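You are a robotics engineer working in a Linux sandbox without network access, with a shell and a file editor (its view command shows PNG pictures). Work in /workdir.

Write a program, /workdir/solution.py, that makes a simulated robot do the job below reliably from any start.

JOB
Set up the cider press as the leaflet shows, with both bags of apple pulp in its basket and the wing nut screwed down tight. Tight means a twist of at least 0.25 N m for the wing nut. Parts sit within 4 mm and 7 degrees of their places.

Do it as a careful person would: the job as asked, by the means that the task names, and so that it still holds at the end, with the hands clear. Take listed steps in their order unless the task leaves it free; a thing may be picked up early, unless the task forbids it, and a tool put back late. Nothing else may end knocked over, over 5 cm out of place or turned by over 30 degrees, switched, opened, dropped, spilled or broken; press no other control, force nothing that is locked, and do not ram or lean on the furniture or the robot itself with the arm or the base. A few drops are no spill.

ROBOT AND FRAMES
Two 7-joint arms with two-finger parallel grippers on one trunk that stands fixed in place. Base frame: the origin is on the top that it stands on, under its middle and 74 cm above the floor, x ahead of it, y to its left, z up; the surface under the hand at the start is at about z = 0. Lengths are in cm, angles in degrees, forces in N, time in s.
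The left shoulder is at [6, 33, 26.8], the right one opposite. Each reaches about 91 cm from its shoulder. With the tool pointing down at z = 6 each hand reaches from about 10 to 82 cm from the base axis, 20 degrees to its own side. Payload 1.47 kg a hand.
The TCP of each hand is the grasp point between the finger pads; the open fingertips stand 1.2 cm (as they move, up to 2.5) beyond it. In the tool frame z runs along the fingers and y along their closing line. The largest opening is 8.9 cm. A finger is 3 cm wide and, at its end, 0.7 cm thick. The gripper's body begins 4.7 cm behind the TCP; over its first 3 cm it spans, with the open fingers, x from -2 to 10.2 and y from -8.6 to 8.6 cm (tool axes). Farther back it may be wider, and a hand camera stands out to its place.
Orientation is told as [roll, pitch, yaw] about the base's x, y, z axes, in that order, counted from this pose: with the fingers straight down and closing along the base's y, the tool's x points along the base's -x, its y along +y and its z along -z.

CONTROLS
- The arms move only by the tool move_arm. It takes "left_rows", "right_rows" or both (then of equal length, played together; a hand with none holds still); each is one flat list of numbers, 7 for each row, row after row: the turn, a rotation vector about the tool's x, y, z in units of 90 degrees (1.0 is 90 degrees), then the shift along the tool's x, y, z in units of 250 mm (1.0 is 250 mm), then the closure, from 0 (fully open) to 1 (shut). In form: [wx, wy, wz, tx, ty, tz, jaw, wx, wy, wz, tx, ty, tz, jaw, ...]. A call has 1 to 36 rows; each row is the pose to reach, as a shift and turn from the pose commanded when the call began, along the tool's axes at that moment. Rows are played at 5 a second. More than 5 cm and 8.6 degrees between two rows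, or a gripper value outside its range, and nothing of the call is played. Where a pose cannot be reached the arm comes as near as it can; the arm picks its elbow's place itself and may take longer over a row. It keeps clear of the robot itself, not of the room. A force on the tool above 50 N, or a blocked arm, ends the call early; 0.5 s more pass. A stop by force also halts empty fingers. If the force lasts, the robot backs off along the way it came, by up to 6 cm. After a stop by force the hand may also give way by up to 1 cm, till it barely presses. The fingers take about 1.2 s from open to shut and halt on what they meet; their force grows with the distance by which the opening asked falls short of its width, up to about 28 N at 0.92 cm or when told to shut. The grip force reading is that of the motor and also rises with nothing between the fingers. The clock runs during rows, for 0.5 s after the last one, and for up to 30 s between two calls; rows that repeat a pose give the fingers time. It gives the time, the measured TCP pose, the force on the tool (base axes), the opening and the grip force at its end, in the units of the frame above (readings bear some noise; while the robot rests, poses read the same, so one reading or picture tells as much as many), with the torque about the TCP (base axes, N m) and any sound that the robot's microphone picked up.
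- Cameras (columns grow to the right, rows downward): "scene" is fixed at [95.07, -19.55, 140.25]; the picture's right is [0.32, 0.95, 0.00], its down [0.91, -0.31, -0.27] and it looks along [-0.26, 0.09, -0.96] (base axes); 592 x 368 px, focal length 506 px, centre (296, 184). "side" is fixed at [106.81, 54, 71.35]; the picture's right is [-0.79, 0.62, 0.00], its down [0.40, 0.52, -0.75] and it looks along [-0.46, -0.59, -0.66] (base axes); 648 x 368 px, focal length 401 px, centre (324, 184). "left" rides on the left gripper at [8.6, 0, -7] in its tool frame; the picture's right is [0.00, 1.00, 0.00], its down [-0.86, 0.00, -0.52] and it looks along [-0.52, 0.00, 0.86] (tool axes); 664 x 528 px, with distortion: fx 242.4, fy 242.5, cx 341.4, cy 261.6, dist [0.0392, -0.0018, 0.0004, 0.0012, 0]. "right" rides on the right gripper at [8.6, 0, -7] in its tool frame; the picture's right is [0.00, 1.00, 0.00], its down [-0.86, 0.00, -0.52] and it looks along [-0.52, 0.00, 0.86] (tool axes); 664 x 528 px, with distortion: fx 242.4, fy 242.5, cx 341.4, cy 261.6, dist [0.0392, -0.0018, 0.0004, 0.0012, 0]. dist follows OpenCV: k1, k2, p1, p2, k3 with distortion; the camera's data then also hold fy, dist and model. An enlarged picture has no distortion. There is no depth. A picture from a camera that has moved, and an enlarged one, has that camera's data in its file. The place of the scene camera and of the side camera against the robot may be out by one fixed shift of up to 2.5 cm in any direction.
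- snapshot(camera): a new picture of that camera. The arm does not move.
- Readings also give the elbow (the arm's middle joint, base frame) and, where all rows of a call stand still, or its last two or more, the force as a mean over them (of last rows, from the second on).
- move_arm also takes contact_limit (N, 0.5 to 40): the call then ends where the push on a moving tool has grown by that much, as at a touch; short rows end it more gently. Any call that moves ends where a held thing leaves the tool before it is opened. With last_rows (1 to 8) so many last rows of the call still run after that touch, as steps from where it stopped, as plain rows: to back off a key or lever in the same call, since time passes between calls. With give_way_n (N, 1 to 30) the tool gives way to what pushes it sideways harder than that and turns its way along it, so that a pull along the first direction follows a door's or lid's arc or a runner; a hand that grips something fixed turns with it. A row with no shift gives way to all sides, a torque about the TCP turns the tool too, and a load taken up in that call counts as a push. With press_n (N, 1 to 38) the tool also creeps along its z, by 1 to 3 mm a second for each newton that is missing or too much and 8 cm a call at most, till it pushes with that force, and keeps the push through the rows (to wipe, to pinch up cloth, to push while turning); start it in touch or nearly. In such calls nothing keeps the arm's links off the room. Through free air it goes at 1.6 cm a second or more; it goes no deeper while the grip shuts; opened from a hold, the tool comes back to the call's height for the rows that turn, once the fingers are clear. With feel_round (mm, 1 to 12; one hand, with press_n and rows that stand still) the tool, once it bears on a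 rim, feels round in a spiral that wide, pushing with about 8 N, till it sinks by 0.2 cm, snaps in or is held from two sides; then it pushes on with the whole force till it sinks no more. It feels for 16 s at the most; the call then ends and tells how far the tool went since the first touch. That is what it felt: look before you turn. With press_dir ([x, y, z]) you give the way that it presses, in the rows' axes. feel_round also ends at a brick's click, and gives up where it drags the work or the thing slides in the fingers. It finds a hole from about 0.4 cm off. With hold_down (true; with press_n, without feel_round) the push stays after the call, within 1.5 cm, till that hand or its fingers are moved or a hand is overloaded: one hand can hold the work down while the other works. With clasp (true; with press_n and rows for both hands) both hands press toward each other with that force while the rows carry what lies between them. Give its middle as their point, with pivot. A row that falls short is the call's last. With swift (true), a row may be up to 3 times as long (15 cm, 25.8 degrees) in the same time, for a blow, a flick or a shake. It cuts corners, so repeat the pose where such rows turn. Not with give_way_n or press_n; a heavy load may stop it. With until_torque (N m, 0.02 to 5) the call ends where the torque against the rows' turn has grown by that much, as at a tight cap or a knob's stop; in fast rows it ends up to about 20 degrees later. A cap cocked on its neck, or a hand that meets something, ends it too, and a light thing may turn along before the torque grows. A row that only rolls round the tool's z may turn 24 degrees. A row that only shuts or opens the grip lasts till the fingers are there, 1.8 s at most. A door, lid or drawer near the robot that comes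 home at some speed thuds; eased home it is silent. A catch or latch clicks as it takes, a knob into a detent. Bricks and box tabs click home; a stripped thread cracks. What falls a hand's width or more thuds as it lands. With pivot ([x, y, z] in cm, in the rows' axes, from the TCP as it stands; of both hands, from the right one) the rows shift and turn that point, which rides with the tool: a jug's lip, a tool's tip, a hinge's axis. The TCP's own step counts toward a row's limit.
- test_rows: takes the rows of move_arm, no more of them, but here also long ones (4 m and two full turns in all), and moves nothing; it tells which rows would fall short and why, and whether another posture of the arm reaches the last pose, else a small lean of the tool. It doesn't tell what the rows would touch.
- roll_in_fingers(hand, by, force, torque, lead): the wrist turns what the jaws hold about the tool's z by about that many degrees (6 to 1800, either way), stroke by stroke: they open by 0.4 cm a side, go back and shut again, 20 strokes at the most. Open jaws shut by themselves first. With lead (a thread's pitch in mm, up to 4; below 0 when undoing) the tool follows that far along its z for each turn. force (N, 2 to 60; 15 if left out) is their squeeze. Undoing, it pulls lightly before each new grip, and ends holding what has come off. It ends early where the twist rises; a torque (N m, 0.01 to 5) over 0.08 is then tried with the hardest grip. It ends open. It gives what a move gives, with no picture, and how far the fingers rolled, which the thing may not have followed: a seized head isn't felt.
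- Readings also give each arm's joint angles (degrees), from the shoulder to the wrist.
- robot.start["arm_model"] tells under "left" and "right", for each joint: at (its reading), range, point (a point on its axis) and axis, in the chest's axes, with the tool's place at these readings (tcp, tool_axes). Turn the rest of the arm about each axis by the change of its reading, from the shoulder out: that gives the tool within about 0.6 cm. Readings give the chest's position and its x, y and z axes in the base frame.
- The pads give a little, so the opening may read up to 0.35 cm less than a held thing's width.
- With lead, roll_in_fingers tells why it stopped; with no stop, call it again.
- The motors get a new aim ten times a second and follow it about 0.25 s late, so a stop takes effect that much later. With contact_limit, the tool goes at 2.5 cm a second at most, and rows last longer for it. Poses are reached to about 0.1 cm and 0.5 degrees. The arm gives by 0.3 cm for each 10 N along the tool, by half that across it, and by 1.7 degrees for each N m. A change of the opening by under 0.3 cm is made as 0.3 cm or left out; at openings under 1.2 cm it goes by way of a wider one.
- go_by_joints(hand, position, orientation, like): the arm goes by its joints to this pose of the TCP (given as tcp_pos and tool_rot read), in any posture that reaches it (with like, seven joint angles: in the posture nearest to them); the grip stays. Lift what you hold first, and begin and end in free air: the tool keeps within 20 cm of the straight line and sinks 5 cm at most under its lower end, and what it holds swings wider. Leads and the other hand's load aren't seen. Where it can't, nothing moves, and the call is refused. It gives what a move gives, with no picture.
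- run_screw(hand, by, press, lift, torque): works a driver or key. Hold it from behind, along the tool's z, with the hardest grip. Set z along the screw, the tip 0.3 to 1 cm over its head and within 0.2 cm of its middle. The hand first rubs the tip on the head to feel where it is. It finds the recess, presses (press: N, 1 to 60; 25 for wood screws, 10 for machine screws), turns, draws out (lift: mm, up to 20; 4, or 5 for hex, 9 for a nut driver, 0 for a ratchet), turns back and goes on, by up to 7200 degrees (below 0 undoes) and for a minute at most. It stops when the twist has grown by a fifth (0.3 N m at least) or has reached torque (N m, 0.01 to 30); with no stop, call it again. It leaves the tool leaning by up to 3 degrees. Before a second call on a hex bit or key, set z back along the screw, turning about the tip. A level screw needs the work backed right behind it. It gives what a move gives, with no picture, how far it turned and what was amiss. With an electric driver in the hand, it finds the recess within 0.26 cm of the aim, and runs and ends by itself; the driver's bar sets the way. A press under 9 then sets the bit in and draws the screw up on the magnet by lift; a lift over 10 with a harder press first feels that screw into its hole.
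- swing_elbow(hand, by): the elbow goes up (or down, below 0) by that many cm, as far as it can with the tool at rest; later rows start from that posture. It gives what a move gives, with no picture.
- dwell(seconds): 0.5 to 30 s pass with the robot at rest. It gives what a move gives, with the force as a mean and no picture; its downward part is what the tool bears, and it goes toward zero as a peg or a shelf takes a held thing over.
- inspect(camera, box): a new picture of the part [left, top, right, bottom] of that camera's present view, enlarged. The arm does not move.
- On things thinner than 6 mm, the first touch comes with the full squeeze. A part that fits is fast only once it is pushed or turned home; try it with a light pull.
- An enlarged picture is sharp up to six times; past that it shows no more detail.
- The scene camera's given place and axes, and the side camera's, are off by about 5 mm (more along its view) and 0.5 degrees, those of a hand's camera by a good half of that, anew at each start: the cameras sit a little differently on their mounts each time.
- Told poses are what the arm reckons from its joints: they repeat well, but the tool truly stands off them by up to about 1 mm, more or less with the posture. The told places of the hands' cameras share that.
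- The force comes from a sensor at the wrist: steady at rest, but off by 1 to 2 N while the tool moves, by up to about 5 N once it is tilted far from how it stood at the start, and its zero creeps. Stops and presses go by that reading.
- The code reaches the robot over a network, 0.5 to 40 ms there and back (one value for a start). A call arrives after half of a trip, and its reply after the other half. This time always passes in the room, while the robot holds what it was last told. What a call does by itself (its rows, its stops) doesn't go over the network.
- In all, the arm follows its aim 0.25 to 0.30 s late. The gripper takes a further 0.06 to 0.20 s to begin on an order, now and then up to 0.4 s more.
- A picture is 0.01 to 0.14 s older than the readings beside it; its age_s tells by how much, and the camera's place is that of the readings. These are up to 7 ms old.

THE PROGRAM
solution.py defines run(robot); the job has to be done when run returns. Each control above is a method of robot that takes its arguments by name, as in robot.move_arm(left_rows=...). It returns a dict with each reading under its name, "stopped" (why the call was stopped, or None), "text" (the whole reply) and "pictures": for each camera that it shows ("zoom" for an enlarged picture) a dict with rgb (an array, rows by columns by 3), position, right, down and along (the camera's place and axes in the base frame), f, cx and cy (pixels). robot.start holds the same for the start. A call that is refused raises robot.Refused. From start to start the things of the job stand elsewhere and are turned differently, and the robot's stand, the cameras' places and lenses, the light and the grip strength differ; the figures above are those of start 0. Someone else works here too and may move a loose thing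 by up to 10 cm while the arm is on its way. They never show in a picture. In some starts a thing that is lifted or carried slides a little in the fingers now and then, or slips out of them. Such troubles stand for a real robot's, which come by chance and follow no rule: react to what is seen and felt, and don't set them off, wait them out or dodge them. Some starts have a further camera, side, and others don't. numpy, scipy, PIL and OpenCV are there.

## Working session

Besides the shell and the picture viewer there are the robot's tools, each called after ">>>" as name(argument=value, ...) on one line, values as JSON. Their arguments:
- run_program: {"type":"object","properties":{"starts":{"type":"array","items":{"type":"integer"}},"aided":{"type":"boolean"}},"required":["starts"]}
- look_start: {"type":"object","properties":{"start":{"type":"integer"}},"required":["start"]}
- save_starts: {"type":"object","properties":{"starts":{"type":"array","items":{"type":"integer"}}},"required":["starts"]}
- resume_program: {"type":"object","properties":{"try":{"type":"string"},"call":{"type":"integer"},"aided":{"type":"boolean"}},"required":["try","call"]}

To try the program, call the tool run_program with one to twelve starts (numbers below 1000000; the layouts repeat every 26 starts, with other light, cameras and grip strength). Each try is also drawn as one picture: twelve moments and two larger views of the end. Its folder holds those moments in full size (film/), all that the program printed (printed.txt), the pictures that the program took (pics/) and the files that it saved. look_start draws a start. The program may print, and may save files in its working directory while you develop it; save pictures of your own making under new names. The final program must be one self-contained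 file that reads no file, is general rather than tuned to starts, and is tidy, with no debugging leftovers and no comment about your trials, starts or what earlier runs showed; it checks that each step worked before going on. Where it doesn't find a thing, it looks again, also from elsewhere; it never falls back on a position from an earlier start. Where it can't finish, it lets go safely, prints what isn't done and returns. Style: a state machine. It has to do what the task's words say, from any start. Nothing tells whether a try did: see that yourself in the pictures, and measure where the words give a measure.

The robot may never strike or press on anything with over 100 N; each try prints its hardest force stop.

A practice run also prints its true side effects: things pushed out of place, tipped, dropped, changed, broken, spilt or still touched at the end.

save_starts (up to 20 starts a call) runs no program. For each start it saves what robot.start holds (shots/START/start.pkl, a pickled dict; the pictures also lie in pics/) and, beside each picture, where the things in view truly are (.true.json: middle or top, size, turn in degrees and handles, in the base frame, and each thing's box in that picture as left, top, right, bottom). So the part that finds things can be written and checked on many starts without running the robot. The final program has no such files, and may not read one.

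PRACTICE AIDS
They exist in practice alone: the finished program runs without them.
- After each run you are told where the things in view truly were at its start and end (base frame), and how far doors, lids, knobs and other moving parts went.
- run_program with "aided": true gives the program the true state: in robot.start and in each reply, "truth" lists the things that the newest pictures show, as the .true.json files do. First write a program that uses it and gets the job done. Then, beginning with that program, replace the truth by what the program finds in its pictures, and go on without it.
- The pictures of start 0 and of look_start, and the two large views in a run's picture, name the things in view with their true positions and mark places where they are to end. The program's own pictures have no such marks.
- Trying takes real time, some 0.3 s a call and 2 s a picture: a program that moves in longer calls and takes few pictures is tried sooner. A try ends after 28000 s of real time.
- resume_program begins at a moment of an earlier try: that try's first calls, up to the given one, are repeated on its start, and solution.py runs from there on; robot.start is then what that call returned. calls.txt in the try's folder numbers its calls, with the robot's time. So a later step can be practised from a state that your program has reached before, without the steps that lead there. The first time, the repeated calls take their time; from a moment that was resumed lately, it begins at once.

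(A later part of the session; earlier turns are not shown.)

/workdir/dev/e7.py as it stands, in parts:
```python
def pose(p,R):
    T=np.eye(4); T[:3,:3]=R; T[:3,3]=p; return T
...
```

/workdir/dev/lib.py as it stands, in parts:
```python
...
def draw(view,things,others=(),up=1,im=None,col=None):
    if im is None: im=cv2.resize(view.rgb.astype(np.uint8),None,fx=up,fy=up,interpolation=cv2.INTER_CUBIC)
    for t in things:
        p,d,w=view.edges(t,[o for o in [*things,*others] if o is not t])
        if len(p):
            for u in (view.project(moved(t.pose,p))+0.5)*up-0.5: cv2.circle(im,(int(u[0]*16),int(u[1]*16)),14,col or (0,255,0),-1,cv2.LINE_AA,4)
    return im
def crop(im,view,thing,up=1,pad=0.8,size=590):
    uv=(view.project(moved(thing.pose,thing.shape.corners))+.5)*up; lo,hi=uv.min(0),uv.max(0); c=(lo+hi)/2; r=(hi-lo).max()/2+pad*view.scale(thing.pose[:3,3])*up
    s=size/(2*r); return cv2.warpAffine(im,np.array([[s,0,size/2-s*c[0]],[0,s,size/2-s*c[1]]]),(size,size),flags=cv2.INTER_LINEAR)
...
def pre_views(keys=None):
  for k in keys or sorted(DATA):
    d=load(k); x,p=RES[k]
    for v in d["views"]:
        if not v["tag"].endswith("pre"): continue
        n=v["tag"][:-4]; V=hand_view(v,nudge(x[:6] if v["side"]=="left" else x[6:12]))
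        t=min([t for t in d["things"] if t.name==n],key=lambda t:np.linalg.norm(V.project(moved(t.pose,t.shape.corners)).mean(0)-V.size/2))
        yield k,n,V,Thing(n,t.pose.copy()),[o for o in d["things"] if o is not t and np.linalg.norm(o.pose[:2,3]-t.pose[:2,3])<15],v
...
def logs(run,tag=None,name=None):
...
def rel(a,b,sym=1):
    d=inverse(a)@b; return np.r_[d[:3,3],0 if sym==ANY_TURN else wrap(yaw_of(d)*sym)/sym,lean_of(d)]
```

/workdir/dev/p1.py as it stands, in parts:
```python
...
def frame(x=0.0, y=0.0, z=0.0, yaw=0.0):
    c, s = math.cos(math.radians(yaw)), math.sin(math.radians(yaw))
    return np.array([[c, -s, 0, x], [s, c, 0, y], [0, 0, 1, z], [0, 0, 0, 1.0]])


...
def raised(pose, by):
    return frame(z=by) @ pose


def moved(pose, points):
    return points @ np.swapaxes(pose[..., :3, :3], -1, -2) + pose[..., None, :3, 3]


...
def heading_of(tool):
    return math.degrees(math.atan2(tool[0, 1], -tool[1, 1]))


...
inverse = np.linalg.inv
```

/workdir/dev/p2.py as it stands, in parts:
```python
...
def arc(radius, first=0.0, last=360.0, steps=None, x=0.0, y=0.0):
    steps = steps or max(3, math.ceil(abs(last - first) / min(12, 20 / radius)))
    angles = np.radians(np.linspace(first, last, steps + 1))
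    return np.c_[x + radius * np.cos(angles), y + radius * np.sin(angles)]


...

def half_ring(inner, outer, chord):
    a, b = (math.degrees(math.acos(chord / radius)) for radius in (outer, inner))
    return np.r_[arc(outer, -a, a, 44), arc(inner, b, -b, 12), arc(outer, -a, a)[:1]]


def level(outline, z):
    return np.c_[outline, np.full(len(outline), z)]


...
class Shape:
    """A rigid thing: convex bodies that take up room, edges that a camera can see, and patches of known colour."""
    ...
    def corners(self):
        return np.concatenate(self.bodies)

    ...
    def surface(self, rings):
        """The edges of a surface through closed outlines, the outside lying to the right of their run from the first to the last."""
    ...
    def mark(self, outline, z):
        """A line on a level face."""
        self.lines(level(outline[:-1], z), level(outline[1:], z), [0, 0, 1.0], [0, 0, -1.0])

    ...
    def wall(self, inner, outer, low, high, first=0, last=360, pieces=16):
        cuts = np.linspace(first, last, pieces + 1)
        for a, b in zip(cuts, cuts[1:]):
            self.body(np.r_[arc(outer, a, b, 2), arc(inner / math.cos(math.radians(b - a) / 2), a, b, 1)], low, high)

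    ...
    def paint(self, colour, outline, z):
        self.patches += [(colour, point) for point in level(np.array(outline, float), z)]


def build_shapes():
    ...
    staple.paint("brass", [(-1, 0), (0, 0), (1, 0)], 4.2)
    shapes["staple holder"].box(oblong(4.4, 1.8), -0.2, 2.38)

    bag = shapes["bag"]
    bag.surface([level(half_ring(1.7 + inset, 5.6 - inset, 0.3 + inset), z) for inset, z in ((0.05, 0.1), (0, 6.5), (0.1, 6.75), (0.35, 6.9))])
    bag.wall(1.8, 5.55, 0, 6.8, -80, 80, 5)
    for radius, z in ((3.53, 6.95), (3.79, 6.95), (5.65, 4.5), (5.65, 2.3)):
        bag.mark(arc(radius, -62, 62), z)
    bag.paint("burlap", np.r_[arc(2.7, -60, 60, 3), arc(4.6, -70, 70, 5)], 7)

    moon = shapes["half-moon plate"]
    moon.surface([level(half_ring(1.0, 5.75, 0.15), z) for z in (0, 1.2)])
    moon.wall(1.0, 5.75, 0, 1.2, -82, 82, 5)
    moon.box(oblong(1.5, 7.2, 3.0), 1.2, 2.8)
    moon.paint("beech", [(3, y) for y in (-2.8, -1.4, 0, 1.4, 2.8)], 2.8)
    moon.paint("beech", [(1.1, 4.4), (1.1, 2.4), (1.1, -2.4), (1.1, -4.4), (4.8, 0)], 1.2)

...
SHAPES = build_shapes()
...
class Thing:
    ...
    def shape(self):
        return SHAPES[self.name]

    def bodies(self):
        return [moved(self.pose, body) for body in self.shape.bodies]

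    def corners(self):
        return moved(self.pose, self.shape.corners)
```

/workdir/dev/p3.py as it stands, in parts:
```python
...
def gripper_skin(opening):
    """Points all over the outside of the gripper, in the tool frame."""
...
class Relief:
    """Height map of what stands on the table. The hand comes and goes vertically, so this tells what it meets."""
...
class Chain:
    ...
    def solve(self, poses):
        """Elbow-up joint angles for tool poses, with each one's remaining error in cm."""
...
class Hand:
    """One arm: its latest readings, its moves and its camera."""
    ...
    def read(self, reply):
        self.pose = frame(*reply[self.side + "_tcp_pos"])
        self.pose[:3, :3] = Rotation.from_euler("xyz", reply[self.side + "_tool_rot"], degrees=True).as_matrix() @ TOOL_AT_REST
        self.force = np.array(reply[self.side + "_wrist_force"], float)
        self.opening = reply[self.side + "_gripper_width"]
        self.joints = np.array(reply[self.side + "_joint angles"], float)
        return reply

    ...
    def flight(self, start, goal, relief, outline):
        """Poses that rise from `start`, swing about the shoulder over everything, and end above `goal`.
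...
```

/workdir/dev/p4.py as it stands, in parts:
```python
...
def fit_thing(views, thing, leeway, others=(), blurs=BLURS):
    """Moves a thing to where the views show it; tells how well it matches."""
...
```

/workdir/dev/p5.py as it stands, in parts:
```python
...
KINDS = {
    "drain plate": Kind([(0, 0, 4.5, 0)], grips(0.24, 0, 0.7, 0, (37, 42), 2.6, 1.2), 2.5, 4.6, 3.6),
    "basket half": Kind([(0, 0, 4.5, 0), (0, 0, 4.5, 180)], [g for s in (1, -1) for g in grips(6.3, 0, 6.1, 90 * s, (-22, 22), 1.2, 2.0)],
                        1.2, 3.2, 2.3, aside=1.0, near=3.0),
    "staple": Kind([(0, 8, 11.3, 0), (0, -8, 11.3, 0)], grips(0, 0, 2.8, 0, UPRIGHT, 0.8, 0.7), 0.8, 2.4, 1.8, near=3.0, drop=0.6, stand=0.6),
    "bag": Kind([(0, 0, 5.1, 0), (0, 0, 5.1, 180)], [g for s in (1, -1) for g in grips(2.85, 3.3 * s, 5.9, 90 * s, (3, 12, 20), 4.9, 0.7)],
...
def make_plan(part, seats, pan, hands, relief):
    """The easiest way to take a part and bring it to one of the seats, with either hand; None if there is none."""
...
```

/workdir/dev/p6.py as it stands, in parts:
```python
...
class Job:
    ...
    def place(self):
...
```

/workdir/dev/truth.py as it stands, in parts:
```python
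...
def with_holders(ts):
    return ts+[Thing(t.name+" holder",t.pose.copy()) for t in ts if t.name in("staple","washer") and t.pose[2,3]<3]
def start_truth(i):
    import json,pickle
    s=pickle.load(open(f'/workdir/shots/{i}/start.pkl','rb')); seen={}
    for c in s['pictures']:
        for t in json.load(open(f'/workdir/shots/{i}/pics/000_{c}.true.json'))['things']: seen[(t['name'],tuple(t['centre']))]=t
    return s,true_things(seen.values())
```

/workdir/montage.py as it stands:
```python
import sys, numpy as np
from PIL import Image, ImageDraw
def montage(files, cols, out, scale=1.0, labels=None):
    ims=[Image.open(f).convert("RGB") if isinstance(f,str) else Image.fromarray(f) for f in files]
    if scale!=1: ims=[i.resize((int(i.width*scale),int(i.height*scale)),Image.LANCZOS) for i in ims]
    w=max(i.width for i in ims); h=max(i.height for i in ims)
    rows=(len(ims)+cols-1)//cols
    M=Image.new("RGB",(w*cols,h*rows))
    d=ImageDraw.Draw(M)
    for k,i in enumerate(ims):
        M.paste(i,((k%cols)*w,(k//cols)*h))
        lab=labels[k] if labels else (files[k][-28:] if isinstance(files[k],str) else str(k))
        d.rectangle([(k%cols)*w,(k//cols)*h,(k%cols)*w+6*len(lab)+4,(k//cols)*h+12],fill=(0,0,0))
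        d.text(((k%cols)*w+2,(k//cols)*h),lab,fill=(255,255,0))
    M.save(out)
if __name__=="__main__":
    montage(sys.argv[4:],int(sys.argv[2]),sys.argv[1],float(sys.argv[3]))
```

View /workdir/v/a.png

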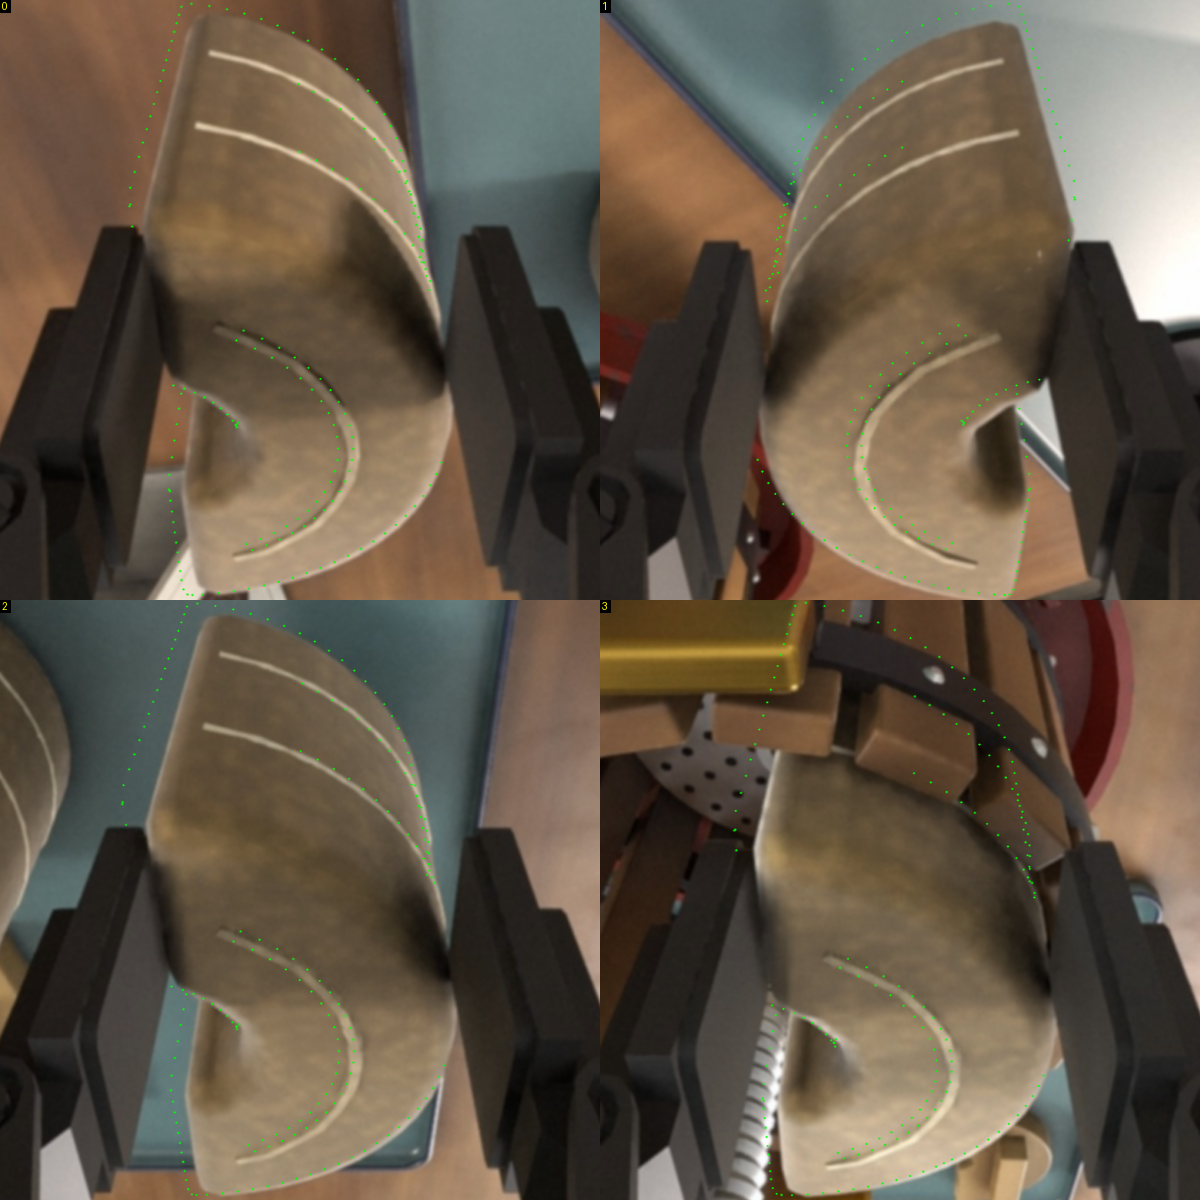

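```bash
cd /workdir; python - <<'E'
p=open('dev/p2.py').read()
old=p[p.index('def half_ring('):p.index('def level(')]
new='''def half_ring(inner, outer, chord, rounding=0.01):
    """Outline of the part of a ring that lies beyond x = chord, with rounded corners."""
    a, b = (math.degrees(math.acos((chord + rounding) / radius)) for radius in (outer - rounding, inner + rounding))
    half = np.concatenate([arc(outer, 0, a, 20)[:-1], arc(rounding, a, 180, 4, *arc(outer - rounding, a, a)[0]),
                           arc(rounding, 180, 180 + b, 3, *arc(inner + rounding, b, b)[0])[:-1], arc(inner, b, 0, 6)])
    return np.r_[half, half[-2::-1] * [1, -1]]


'''
open('dev/p2.py','w').write(p.replace(old,new))
E
cat > dev/t20.py <<'E'
exec(open('/workdir/dev/lib.py').read())
S=[]
for k,n,V,t,o,v in pre_views([26,27,29,32,33,35]):
    if n=="bag": S.append((V,t.pose,o))
for s in (53,52):
    for e in logs("029_start%d"%s,["load"],"bag")[:6]:
        if e["true"].pose[2,3]>15 or e["true"].pose[2,3]<6: S.append((e["view"],e["true"].pose,[]))
P=dict(R=5.6,c=.3,n=1.7,rho=.5,zs=6.5,zt=6.9,it=.35,r1=3.53,r2=3.79,z1=4.5,z2=2.3,rs=5.65,zb=.1,zm=6.95)
def make(P):
    globals().update(P); bag=Shape()
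    bag.surface([level(half_ring(n+i,R-i,c+i,max(.05,rho-i)),z) for i,z in ((.05,zb),(0,zb+.2),(0,zs),(it*.3,zs+.65*(zt-zs)),(it,zt))])
    bag.wall(1.8,5.55,0,6.8,-80,80,5)
    for radius,z,a in ((r1,zm,66),(r2,zm,66),(rs,z1,78),(rs,z2,78)): bag.mark(arc(radius,-a,a),z)
    SHAPES["bag"]=bag
poses=[p for V,p,o in S]
def score(P,refit=False):
    make(P); tot=[]
    for i,(V,p,o) in enumerate(S):
        t=Thing("bag",p if refit else poses[i]); tot.append(fit_thing([V],t,(.06,.06,.04,.5,.5,.5),o,(.2,.15,.1,.08,.06,.05) if refit else (.06,.05)))
        if refit: poses[i]=t.pose
    return np.mean(tot)
print(len(S))
for step in (.12,.08,.05,.03):
    best=score(P,True); best=score(P)
    for key in P:
        for d in (step,-step):
            while True:
                Q={**P,key:P[key]+d*(2 if key in("rho","zs","it") else 1)}; s=score(Q)
                if s<=best+2e-4: break
                P,best=Q,s
    print("%.3f"%best,{k:round(v,2) for k,v in P.items()},flush=True)
score(P,True); E=np.array([rel(p,q) for (V,p,o),q in zip(S,poses)]); print(E.mean(0),E.std(0))
montage([crop(draw(S[i][0],[Thing("bag",poses[i])],up=2),S[i][0],Thing("bag",poses[i]),2,.1,500) for i in (0,3,-1,-4)],2,'v/a.png',1)
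E
time python dev/t20.py
```

```text
20
0.640 {'R': 5.6, 'c': 0.3, 'n': 1.7, 'rho': 0.5, 'zs': 6.5, 'zt': 6.9, 'it': 0.35, 'r1': 3.53, 'r2': 3.79, 'z1': 4.5, 'z2': 2.3, 'rs': 5.65, 'zb': 0.22, 'zm': 7.07}
0.698 {'R': 5.6, 'c': 0.3, 'n': 1.62, 'rho': 0.66, 'zs': 6.5, 'zt': 6.9, 'it': 0.35, 'r1': 3.61, 'r2': 3.79, 'z1': 4.5, 'z2': 2.3, 'rs': 5.65, 'zb': 0.3, 'zm': 7.07}
0.716 {'R': 5.6, 'c': 0.3, 'n': 1.62, 'rho': 0.66, 'zs': 6.5, 'zt': 6.9, 'it': 0.35, 'r1': 3.61, 'r2': 3.79, 'z1': 4.55, 'z2': 2.35, 'rs': 5.65, 'zb': 0.3, 'zm': 7.07}
0.719 {'R': 5.6, 'c': 0.33, 'n': 1.59, 'rho': 0.6, 'zs': 6.5, 'zt': 6.9, 'it': 0.35, 'r1': 3.61, 'r2': 3.79, 'z1': 4.55, 'z2': 2.35, 'rs': 5.65, 'zb': 0.33, 'zm': 7.07}
[ 0.04 -0.01  0.01 -0.01  0.43] [0.06 0.04 0.01 0.1  0.17]
real	0m16.335s
user	0m16.136s
sys	0m0.237s
```

```bash
cd /workdir; python - <<'E'
p=open('dev/p2.py').read()
old=p[p.index('    bag.surface('):p.index('    bag.paint(')]
new='''    bag.surface([level(half_ring(1.6 + inset, 5.6 - inset, 0.32 + inset, 0.6 - inset), z)
                 for inset, z in ((0.35, 0.1), (0.05, 0.33), (0, 0.55), (0, 6.5), (0.1, 6.76), (0.35, 6.9))])
    bag.wall(1.7, 5.55, 0, 6.8, -78, 78, 5)
    for radius, z, span in ((3.61, 7.07, 66), (3.79, 7.07, 66), (5.65, 4.55, 78), (5.65, 2.35, 78)):
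        bag.mark(arc(radius, -span, span), z)
'''
open('dev/p2.py','w').write(p.replace(old,new))
E
grep -E "PLAN|Setback|sight   drain|width|load" runs/029_start62/printed.txt | awk '/Setback/{c++} c>=1' | head -24 | cut -c1-150| sed 's/  */ /g'; echo; grep -E "PLAN|Setback" runs/029_start52/printed.txt | cut -c1-150 | head -14;  grep -B8 "press is not" runs/029_start52/printed.txt | cut -c1-150| sed 's/  */ /g'
cat > dev/t21.py <<'E'
exec(open('/workdir/dev/lib.py').read())
class R: pass
s,ts=start_truth(2); r=R(); r.start=s; hands=[Hand(r,"left"),Hand(r,"right")]
ts=with_holders(ts); pan=[t for t in ts if t.name=="pan"][0]; part=[t for t in ts if t.name=="drain plate"][0]; part.pose=frame(47.89,-6.83,.35)
rel_=Relief([b for t in ts if t is not part for b in t.bodies()]); p=make_plan(part,KINDS[part.name].seats,pan,hands,rel_); h=p.hand
take=part.pose@p.grip; over=raised(pan.pose@p.place@p.grip,19); ol=np.r_[gripper_skin(2.5),moved(inverse(p.grip),part.shape.corners)]
old=h.strain
def st(poses,relief):
    c=old(poses,relief); q,e=h.chain.solve(poses)
    for a,b,d,f in list(zip(poses,q,e,c))[::2]: print(a[:3,3],"%.0f"%heading_of(a),b.round(0),"%.2f %.1f"%(d,f))
    return c
h.strain=st; h.flight(raised(take,4),over,rel_,ol)
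E
python dev/t21.py
```

```text
Setback in 'place': the drain plate does not go down to its place.
 sight drain plate m 0.74 | moved 0.68 0.45 0.15 y 0.0 t 0.8 | err -0.02 -0.12 0.15 y 0.0 tilt 0/1
 PLAN drain plate right cost 2.6 at [ 41.03 -19.7 0.55] h 120 t 37 put h -103 (0, 0, 4.5, 0)
 sight drain plate m 0.61 | moved -0.05 -0.06 0.26 y 0.0 t 2.2 | err -0.07 -0.06 0.41 y 0.0 tilt 0/2
 width 0.0
Setback in 'grasp': the fingers missed the drain plate.
 sight drain plate m 0.61 | moved 0.60 0.67 -0.20 y 0.0 t 1.3 | err 0.17 -0.15 -0.20 y 0.0 tilt 0/1
 PLAN drain plate right cost 2.7 at [ 45.72 -20.21 0.2 ] h 135 t 37 put h -88 (0, 0, 4.5, 0)
 sight drain plate m 0.47 | moved -0.02 -0.48 0.30 y 0.0 t 0.7 | err -0.31 -0.06 0.10 y 0.0 tilt 0/1
Setback in 'approach': the drain plate is not where it was.
 sight drain plate m 0.61 | moved 0.64 0.71 -0.18 y 0.0 t 1.3 | err 0.20 -0.19 -0.18 y 0.0 tilt 0/1
 PLAN drain plate right cost 2.7 at [ 45.76 -20.17 0.22] h 150 t 37 put h -58 (0, 0, 4.5, 0)
 sight drain plate m 0.43 | moved 0.19 -0.27 0.26 y 0.0 t 0.4 | err -0.09 -0.34 0.08 y 0.0 tilt 0/0
Setback in 'approach': the drain plate is not where it was.
 sight drain plate m 0.62 | moved 0.62 0.72 -0.18 y 0.0 t 1.5 | err 0.20 -0.18 -0.18 y 0.0 tilt 0/1
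 PLAN drain plate right cost 2.7 at [ 45.75 -20.17 0.22] h 150 t 37 put h -58 (0, 0, 4.5, 0)
 sight drain plate m 0.47 | moved -0.29 -0.32 0.27 y 0.0 t 1.3 | err -0.07 0.16 0.09 y 0.0 tilt 0/1
Setback in 'approach': the drain plate is not where it was.
 sight drain plate m 0.60 | moved 0.61 0.69 -0.20 y 0.0 t 1.0 | err 0.18 -0.16 -0.20 y 0.0 tilt 0/1
 PLAN drain plate right cost 2.7 at [ 45.73 -20.2 0.2 ] h 150 t 37 put h -58 (0, 0, 4.5, 0)
 sight drain plate m 0.49 | moved -0.01 -0.24 0.44 y 0.0 t 1.3 | err -0.06 -0.12 0.24 y 0.0 tilt 0/1
Setback in 'approach': the drain plate is not where it was.
 sight drain plate m 0.59 | moved 0.63 0.67 -0.18 y 0.0 t 0.8 | err 0.16 -0.18 -0.18 y 0.0 tilt 0/1
 PLAN drain plate right cost 2.7 at [ 45.75 -20.22 0.22] h 150 t 37 put h -58 (0, 0, 4.5, 0)

   PLAN drain plate right cost 2.6 at [ 43.77 -22.53   0.28] h -180 t 37 put h 1 (0, 0, 4.5, 0)
Setback in 'carry': the right arm finds no way.
   PLAN drain plate right cost 2.6 at [ 43.8  -22.59   0.32] h -180 t 37 put h 1 (0, 0, 4.5, 0)
Setback in 'grasp': the right arm was stopped: stopped in row 4 (right hand): the held thing left the tool; the commanded pose is now the measured one
   PLAN drain plate right cost 2.6 at [ 43.79 -22.66   0.36] h -180 t 37 put h 1 (0, 0, 4.5, 0)
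Setback in 'carry': the right arm finds no way.
   PLAN drain plate right cost 2.6 at [ 43.69 -22.74   0.36] h -180 t 37 put h 1 (0, 0, 4.5, 0)
Setback in 'carry': the right arm finds no way.
   PLAN drain plate right cost 2.6 at [ 43.72 -22.68   0.35] h -180 t 37 put h 1 (0, 0, 4.5, 0)
Setback in 'carry': the right arm finds no way.
   PLAN drain plate right cost 2.7 at [ 43.77 -22.7    0.35] h -180 t 37 put h -14 (0, 0, 4.5, 0)
Setback in 'carry': the right arm finds no way.
   PLAN drain plate right cost 2.6 at [ 43.78 -22.72   0.34] h 135 t 37 put h -89 (0, 0, 4.5, 0)
   PLAN basket half right cost 6.9 at [ 45.06 -38.42   0.58] h -95 t -22 put h -89 (0, 0, 4.5, 180)
[1534 s, cpu 800] approach [ 12. -14.] [31. -2.]
 sight thrust plate m 0.83 | moved 0.03 -0.01 0.02 y 0.0 t 0.3 | err -0.18 0.04 -0.03 y 0.0 tilt 0/0
[1544 s, cpu 800] grasp [21. -3.] [ 10. -13.]
 width 2.96
[1552 s, cpu 800] carry [20. -3.] [ 10. -13.]
 load thrust plate m 0.82 | moved -0.06 0.02 -0.15 y 0.0 t 0.2 | err -0.16 0.04 -0.00 y 0.0 tilt 0/0
 load thrust plate m 0.81 | moved -0.02 0.02 0.00 y 0.0 t 0.0 | err -0.21 0.00 0.02 y 0.0 tilt 0/0
 press pan m 0.33 | moved -0.18 0.04 0.00 y 1.4 t 0.0 | err -0.43 -0.40 0.00 y 1.8 tilt 0/0
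Setback in 'carry': the press is not where it was.
[47.01 -6.32 15.04] 150 [ 45.   6.   0. 129. -52.  47. -67.] 0.00 0.0
[47.5  -5.32 17.36] 137 [ 48.  10.   0. 119. -44.  60. -63.] 0.00 0.0
[47.97 -4.29 19.76] 124 [ 49.  16.   0. 107. -37.  73. -59.] 0.00 0.0
[48.42 -3.25 22.16] 111 [ 49.  22.   0.  93. -32.  86. -53.] 0.00 0.0
[48.85 -2.2  24.56] 98 [ 49.  30.   0.  76. -27.  99. -47.] 0.00 0.0
[49.27 -1.14 24.89] 85 [ 47.  40.   0.  59. -23. 110. -40.] 0.00 0.1
[49.66 -0.06 24.89] 72 [ 45.  56.   0.  30. -19. 126. -33.] 0.00 2.5
[50.04  1.04 24.89] 59 [ 43.  68.   0.  22. -14. 136. -23.] 1.66 inf
[50.4   2.14 24.89] 46 [ 40.  72.   0.  22.  -5. 140.  -8.] 2.94 inf
[50.73  3.26 26.59] 32 [ 37.  70.   0.  22.   5. 140.   8.] 4.54 inf
[51.05  4.39 27.79] 19 [ 34.  71.   0.  22.  15. 139.  24.] 4.47 inf
[51.35  5.53 27.79] 6 [ 31.  72.   0.  22.  23. 135.  39.] 3.66 inf
[51.62  6.69 27.79] -7 [ 30.  58.   0.  24.  27. 120.  48.] 3.01 inf
[51.88  7.86 27.79] -20 [ 29.  60.   0.  22.  32. 118.  60.] 1.25 inf
[52.11  9.03 27.79] -33 [ 29.  52.   0.  36.  34. 108.  68.] 0.00 2.0
[52.32 10.22 27.19] -46 [30. 40.  0. 59. 36. 91. 73.] 0.00 0.1
[52.51 11.42 27.19] -59 [31. 32.  0. 72. 38. 78. 81.] 0.00 0.0
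```

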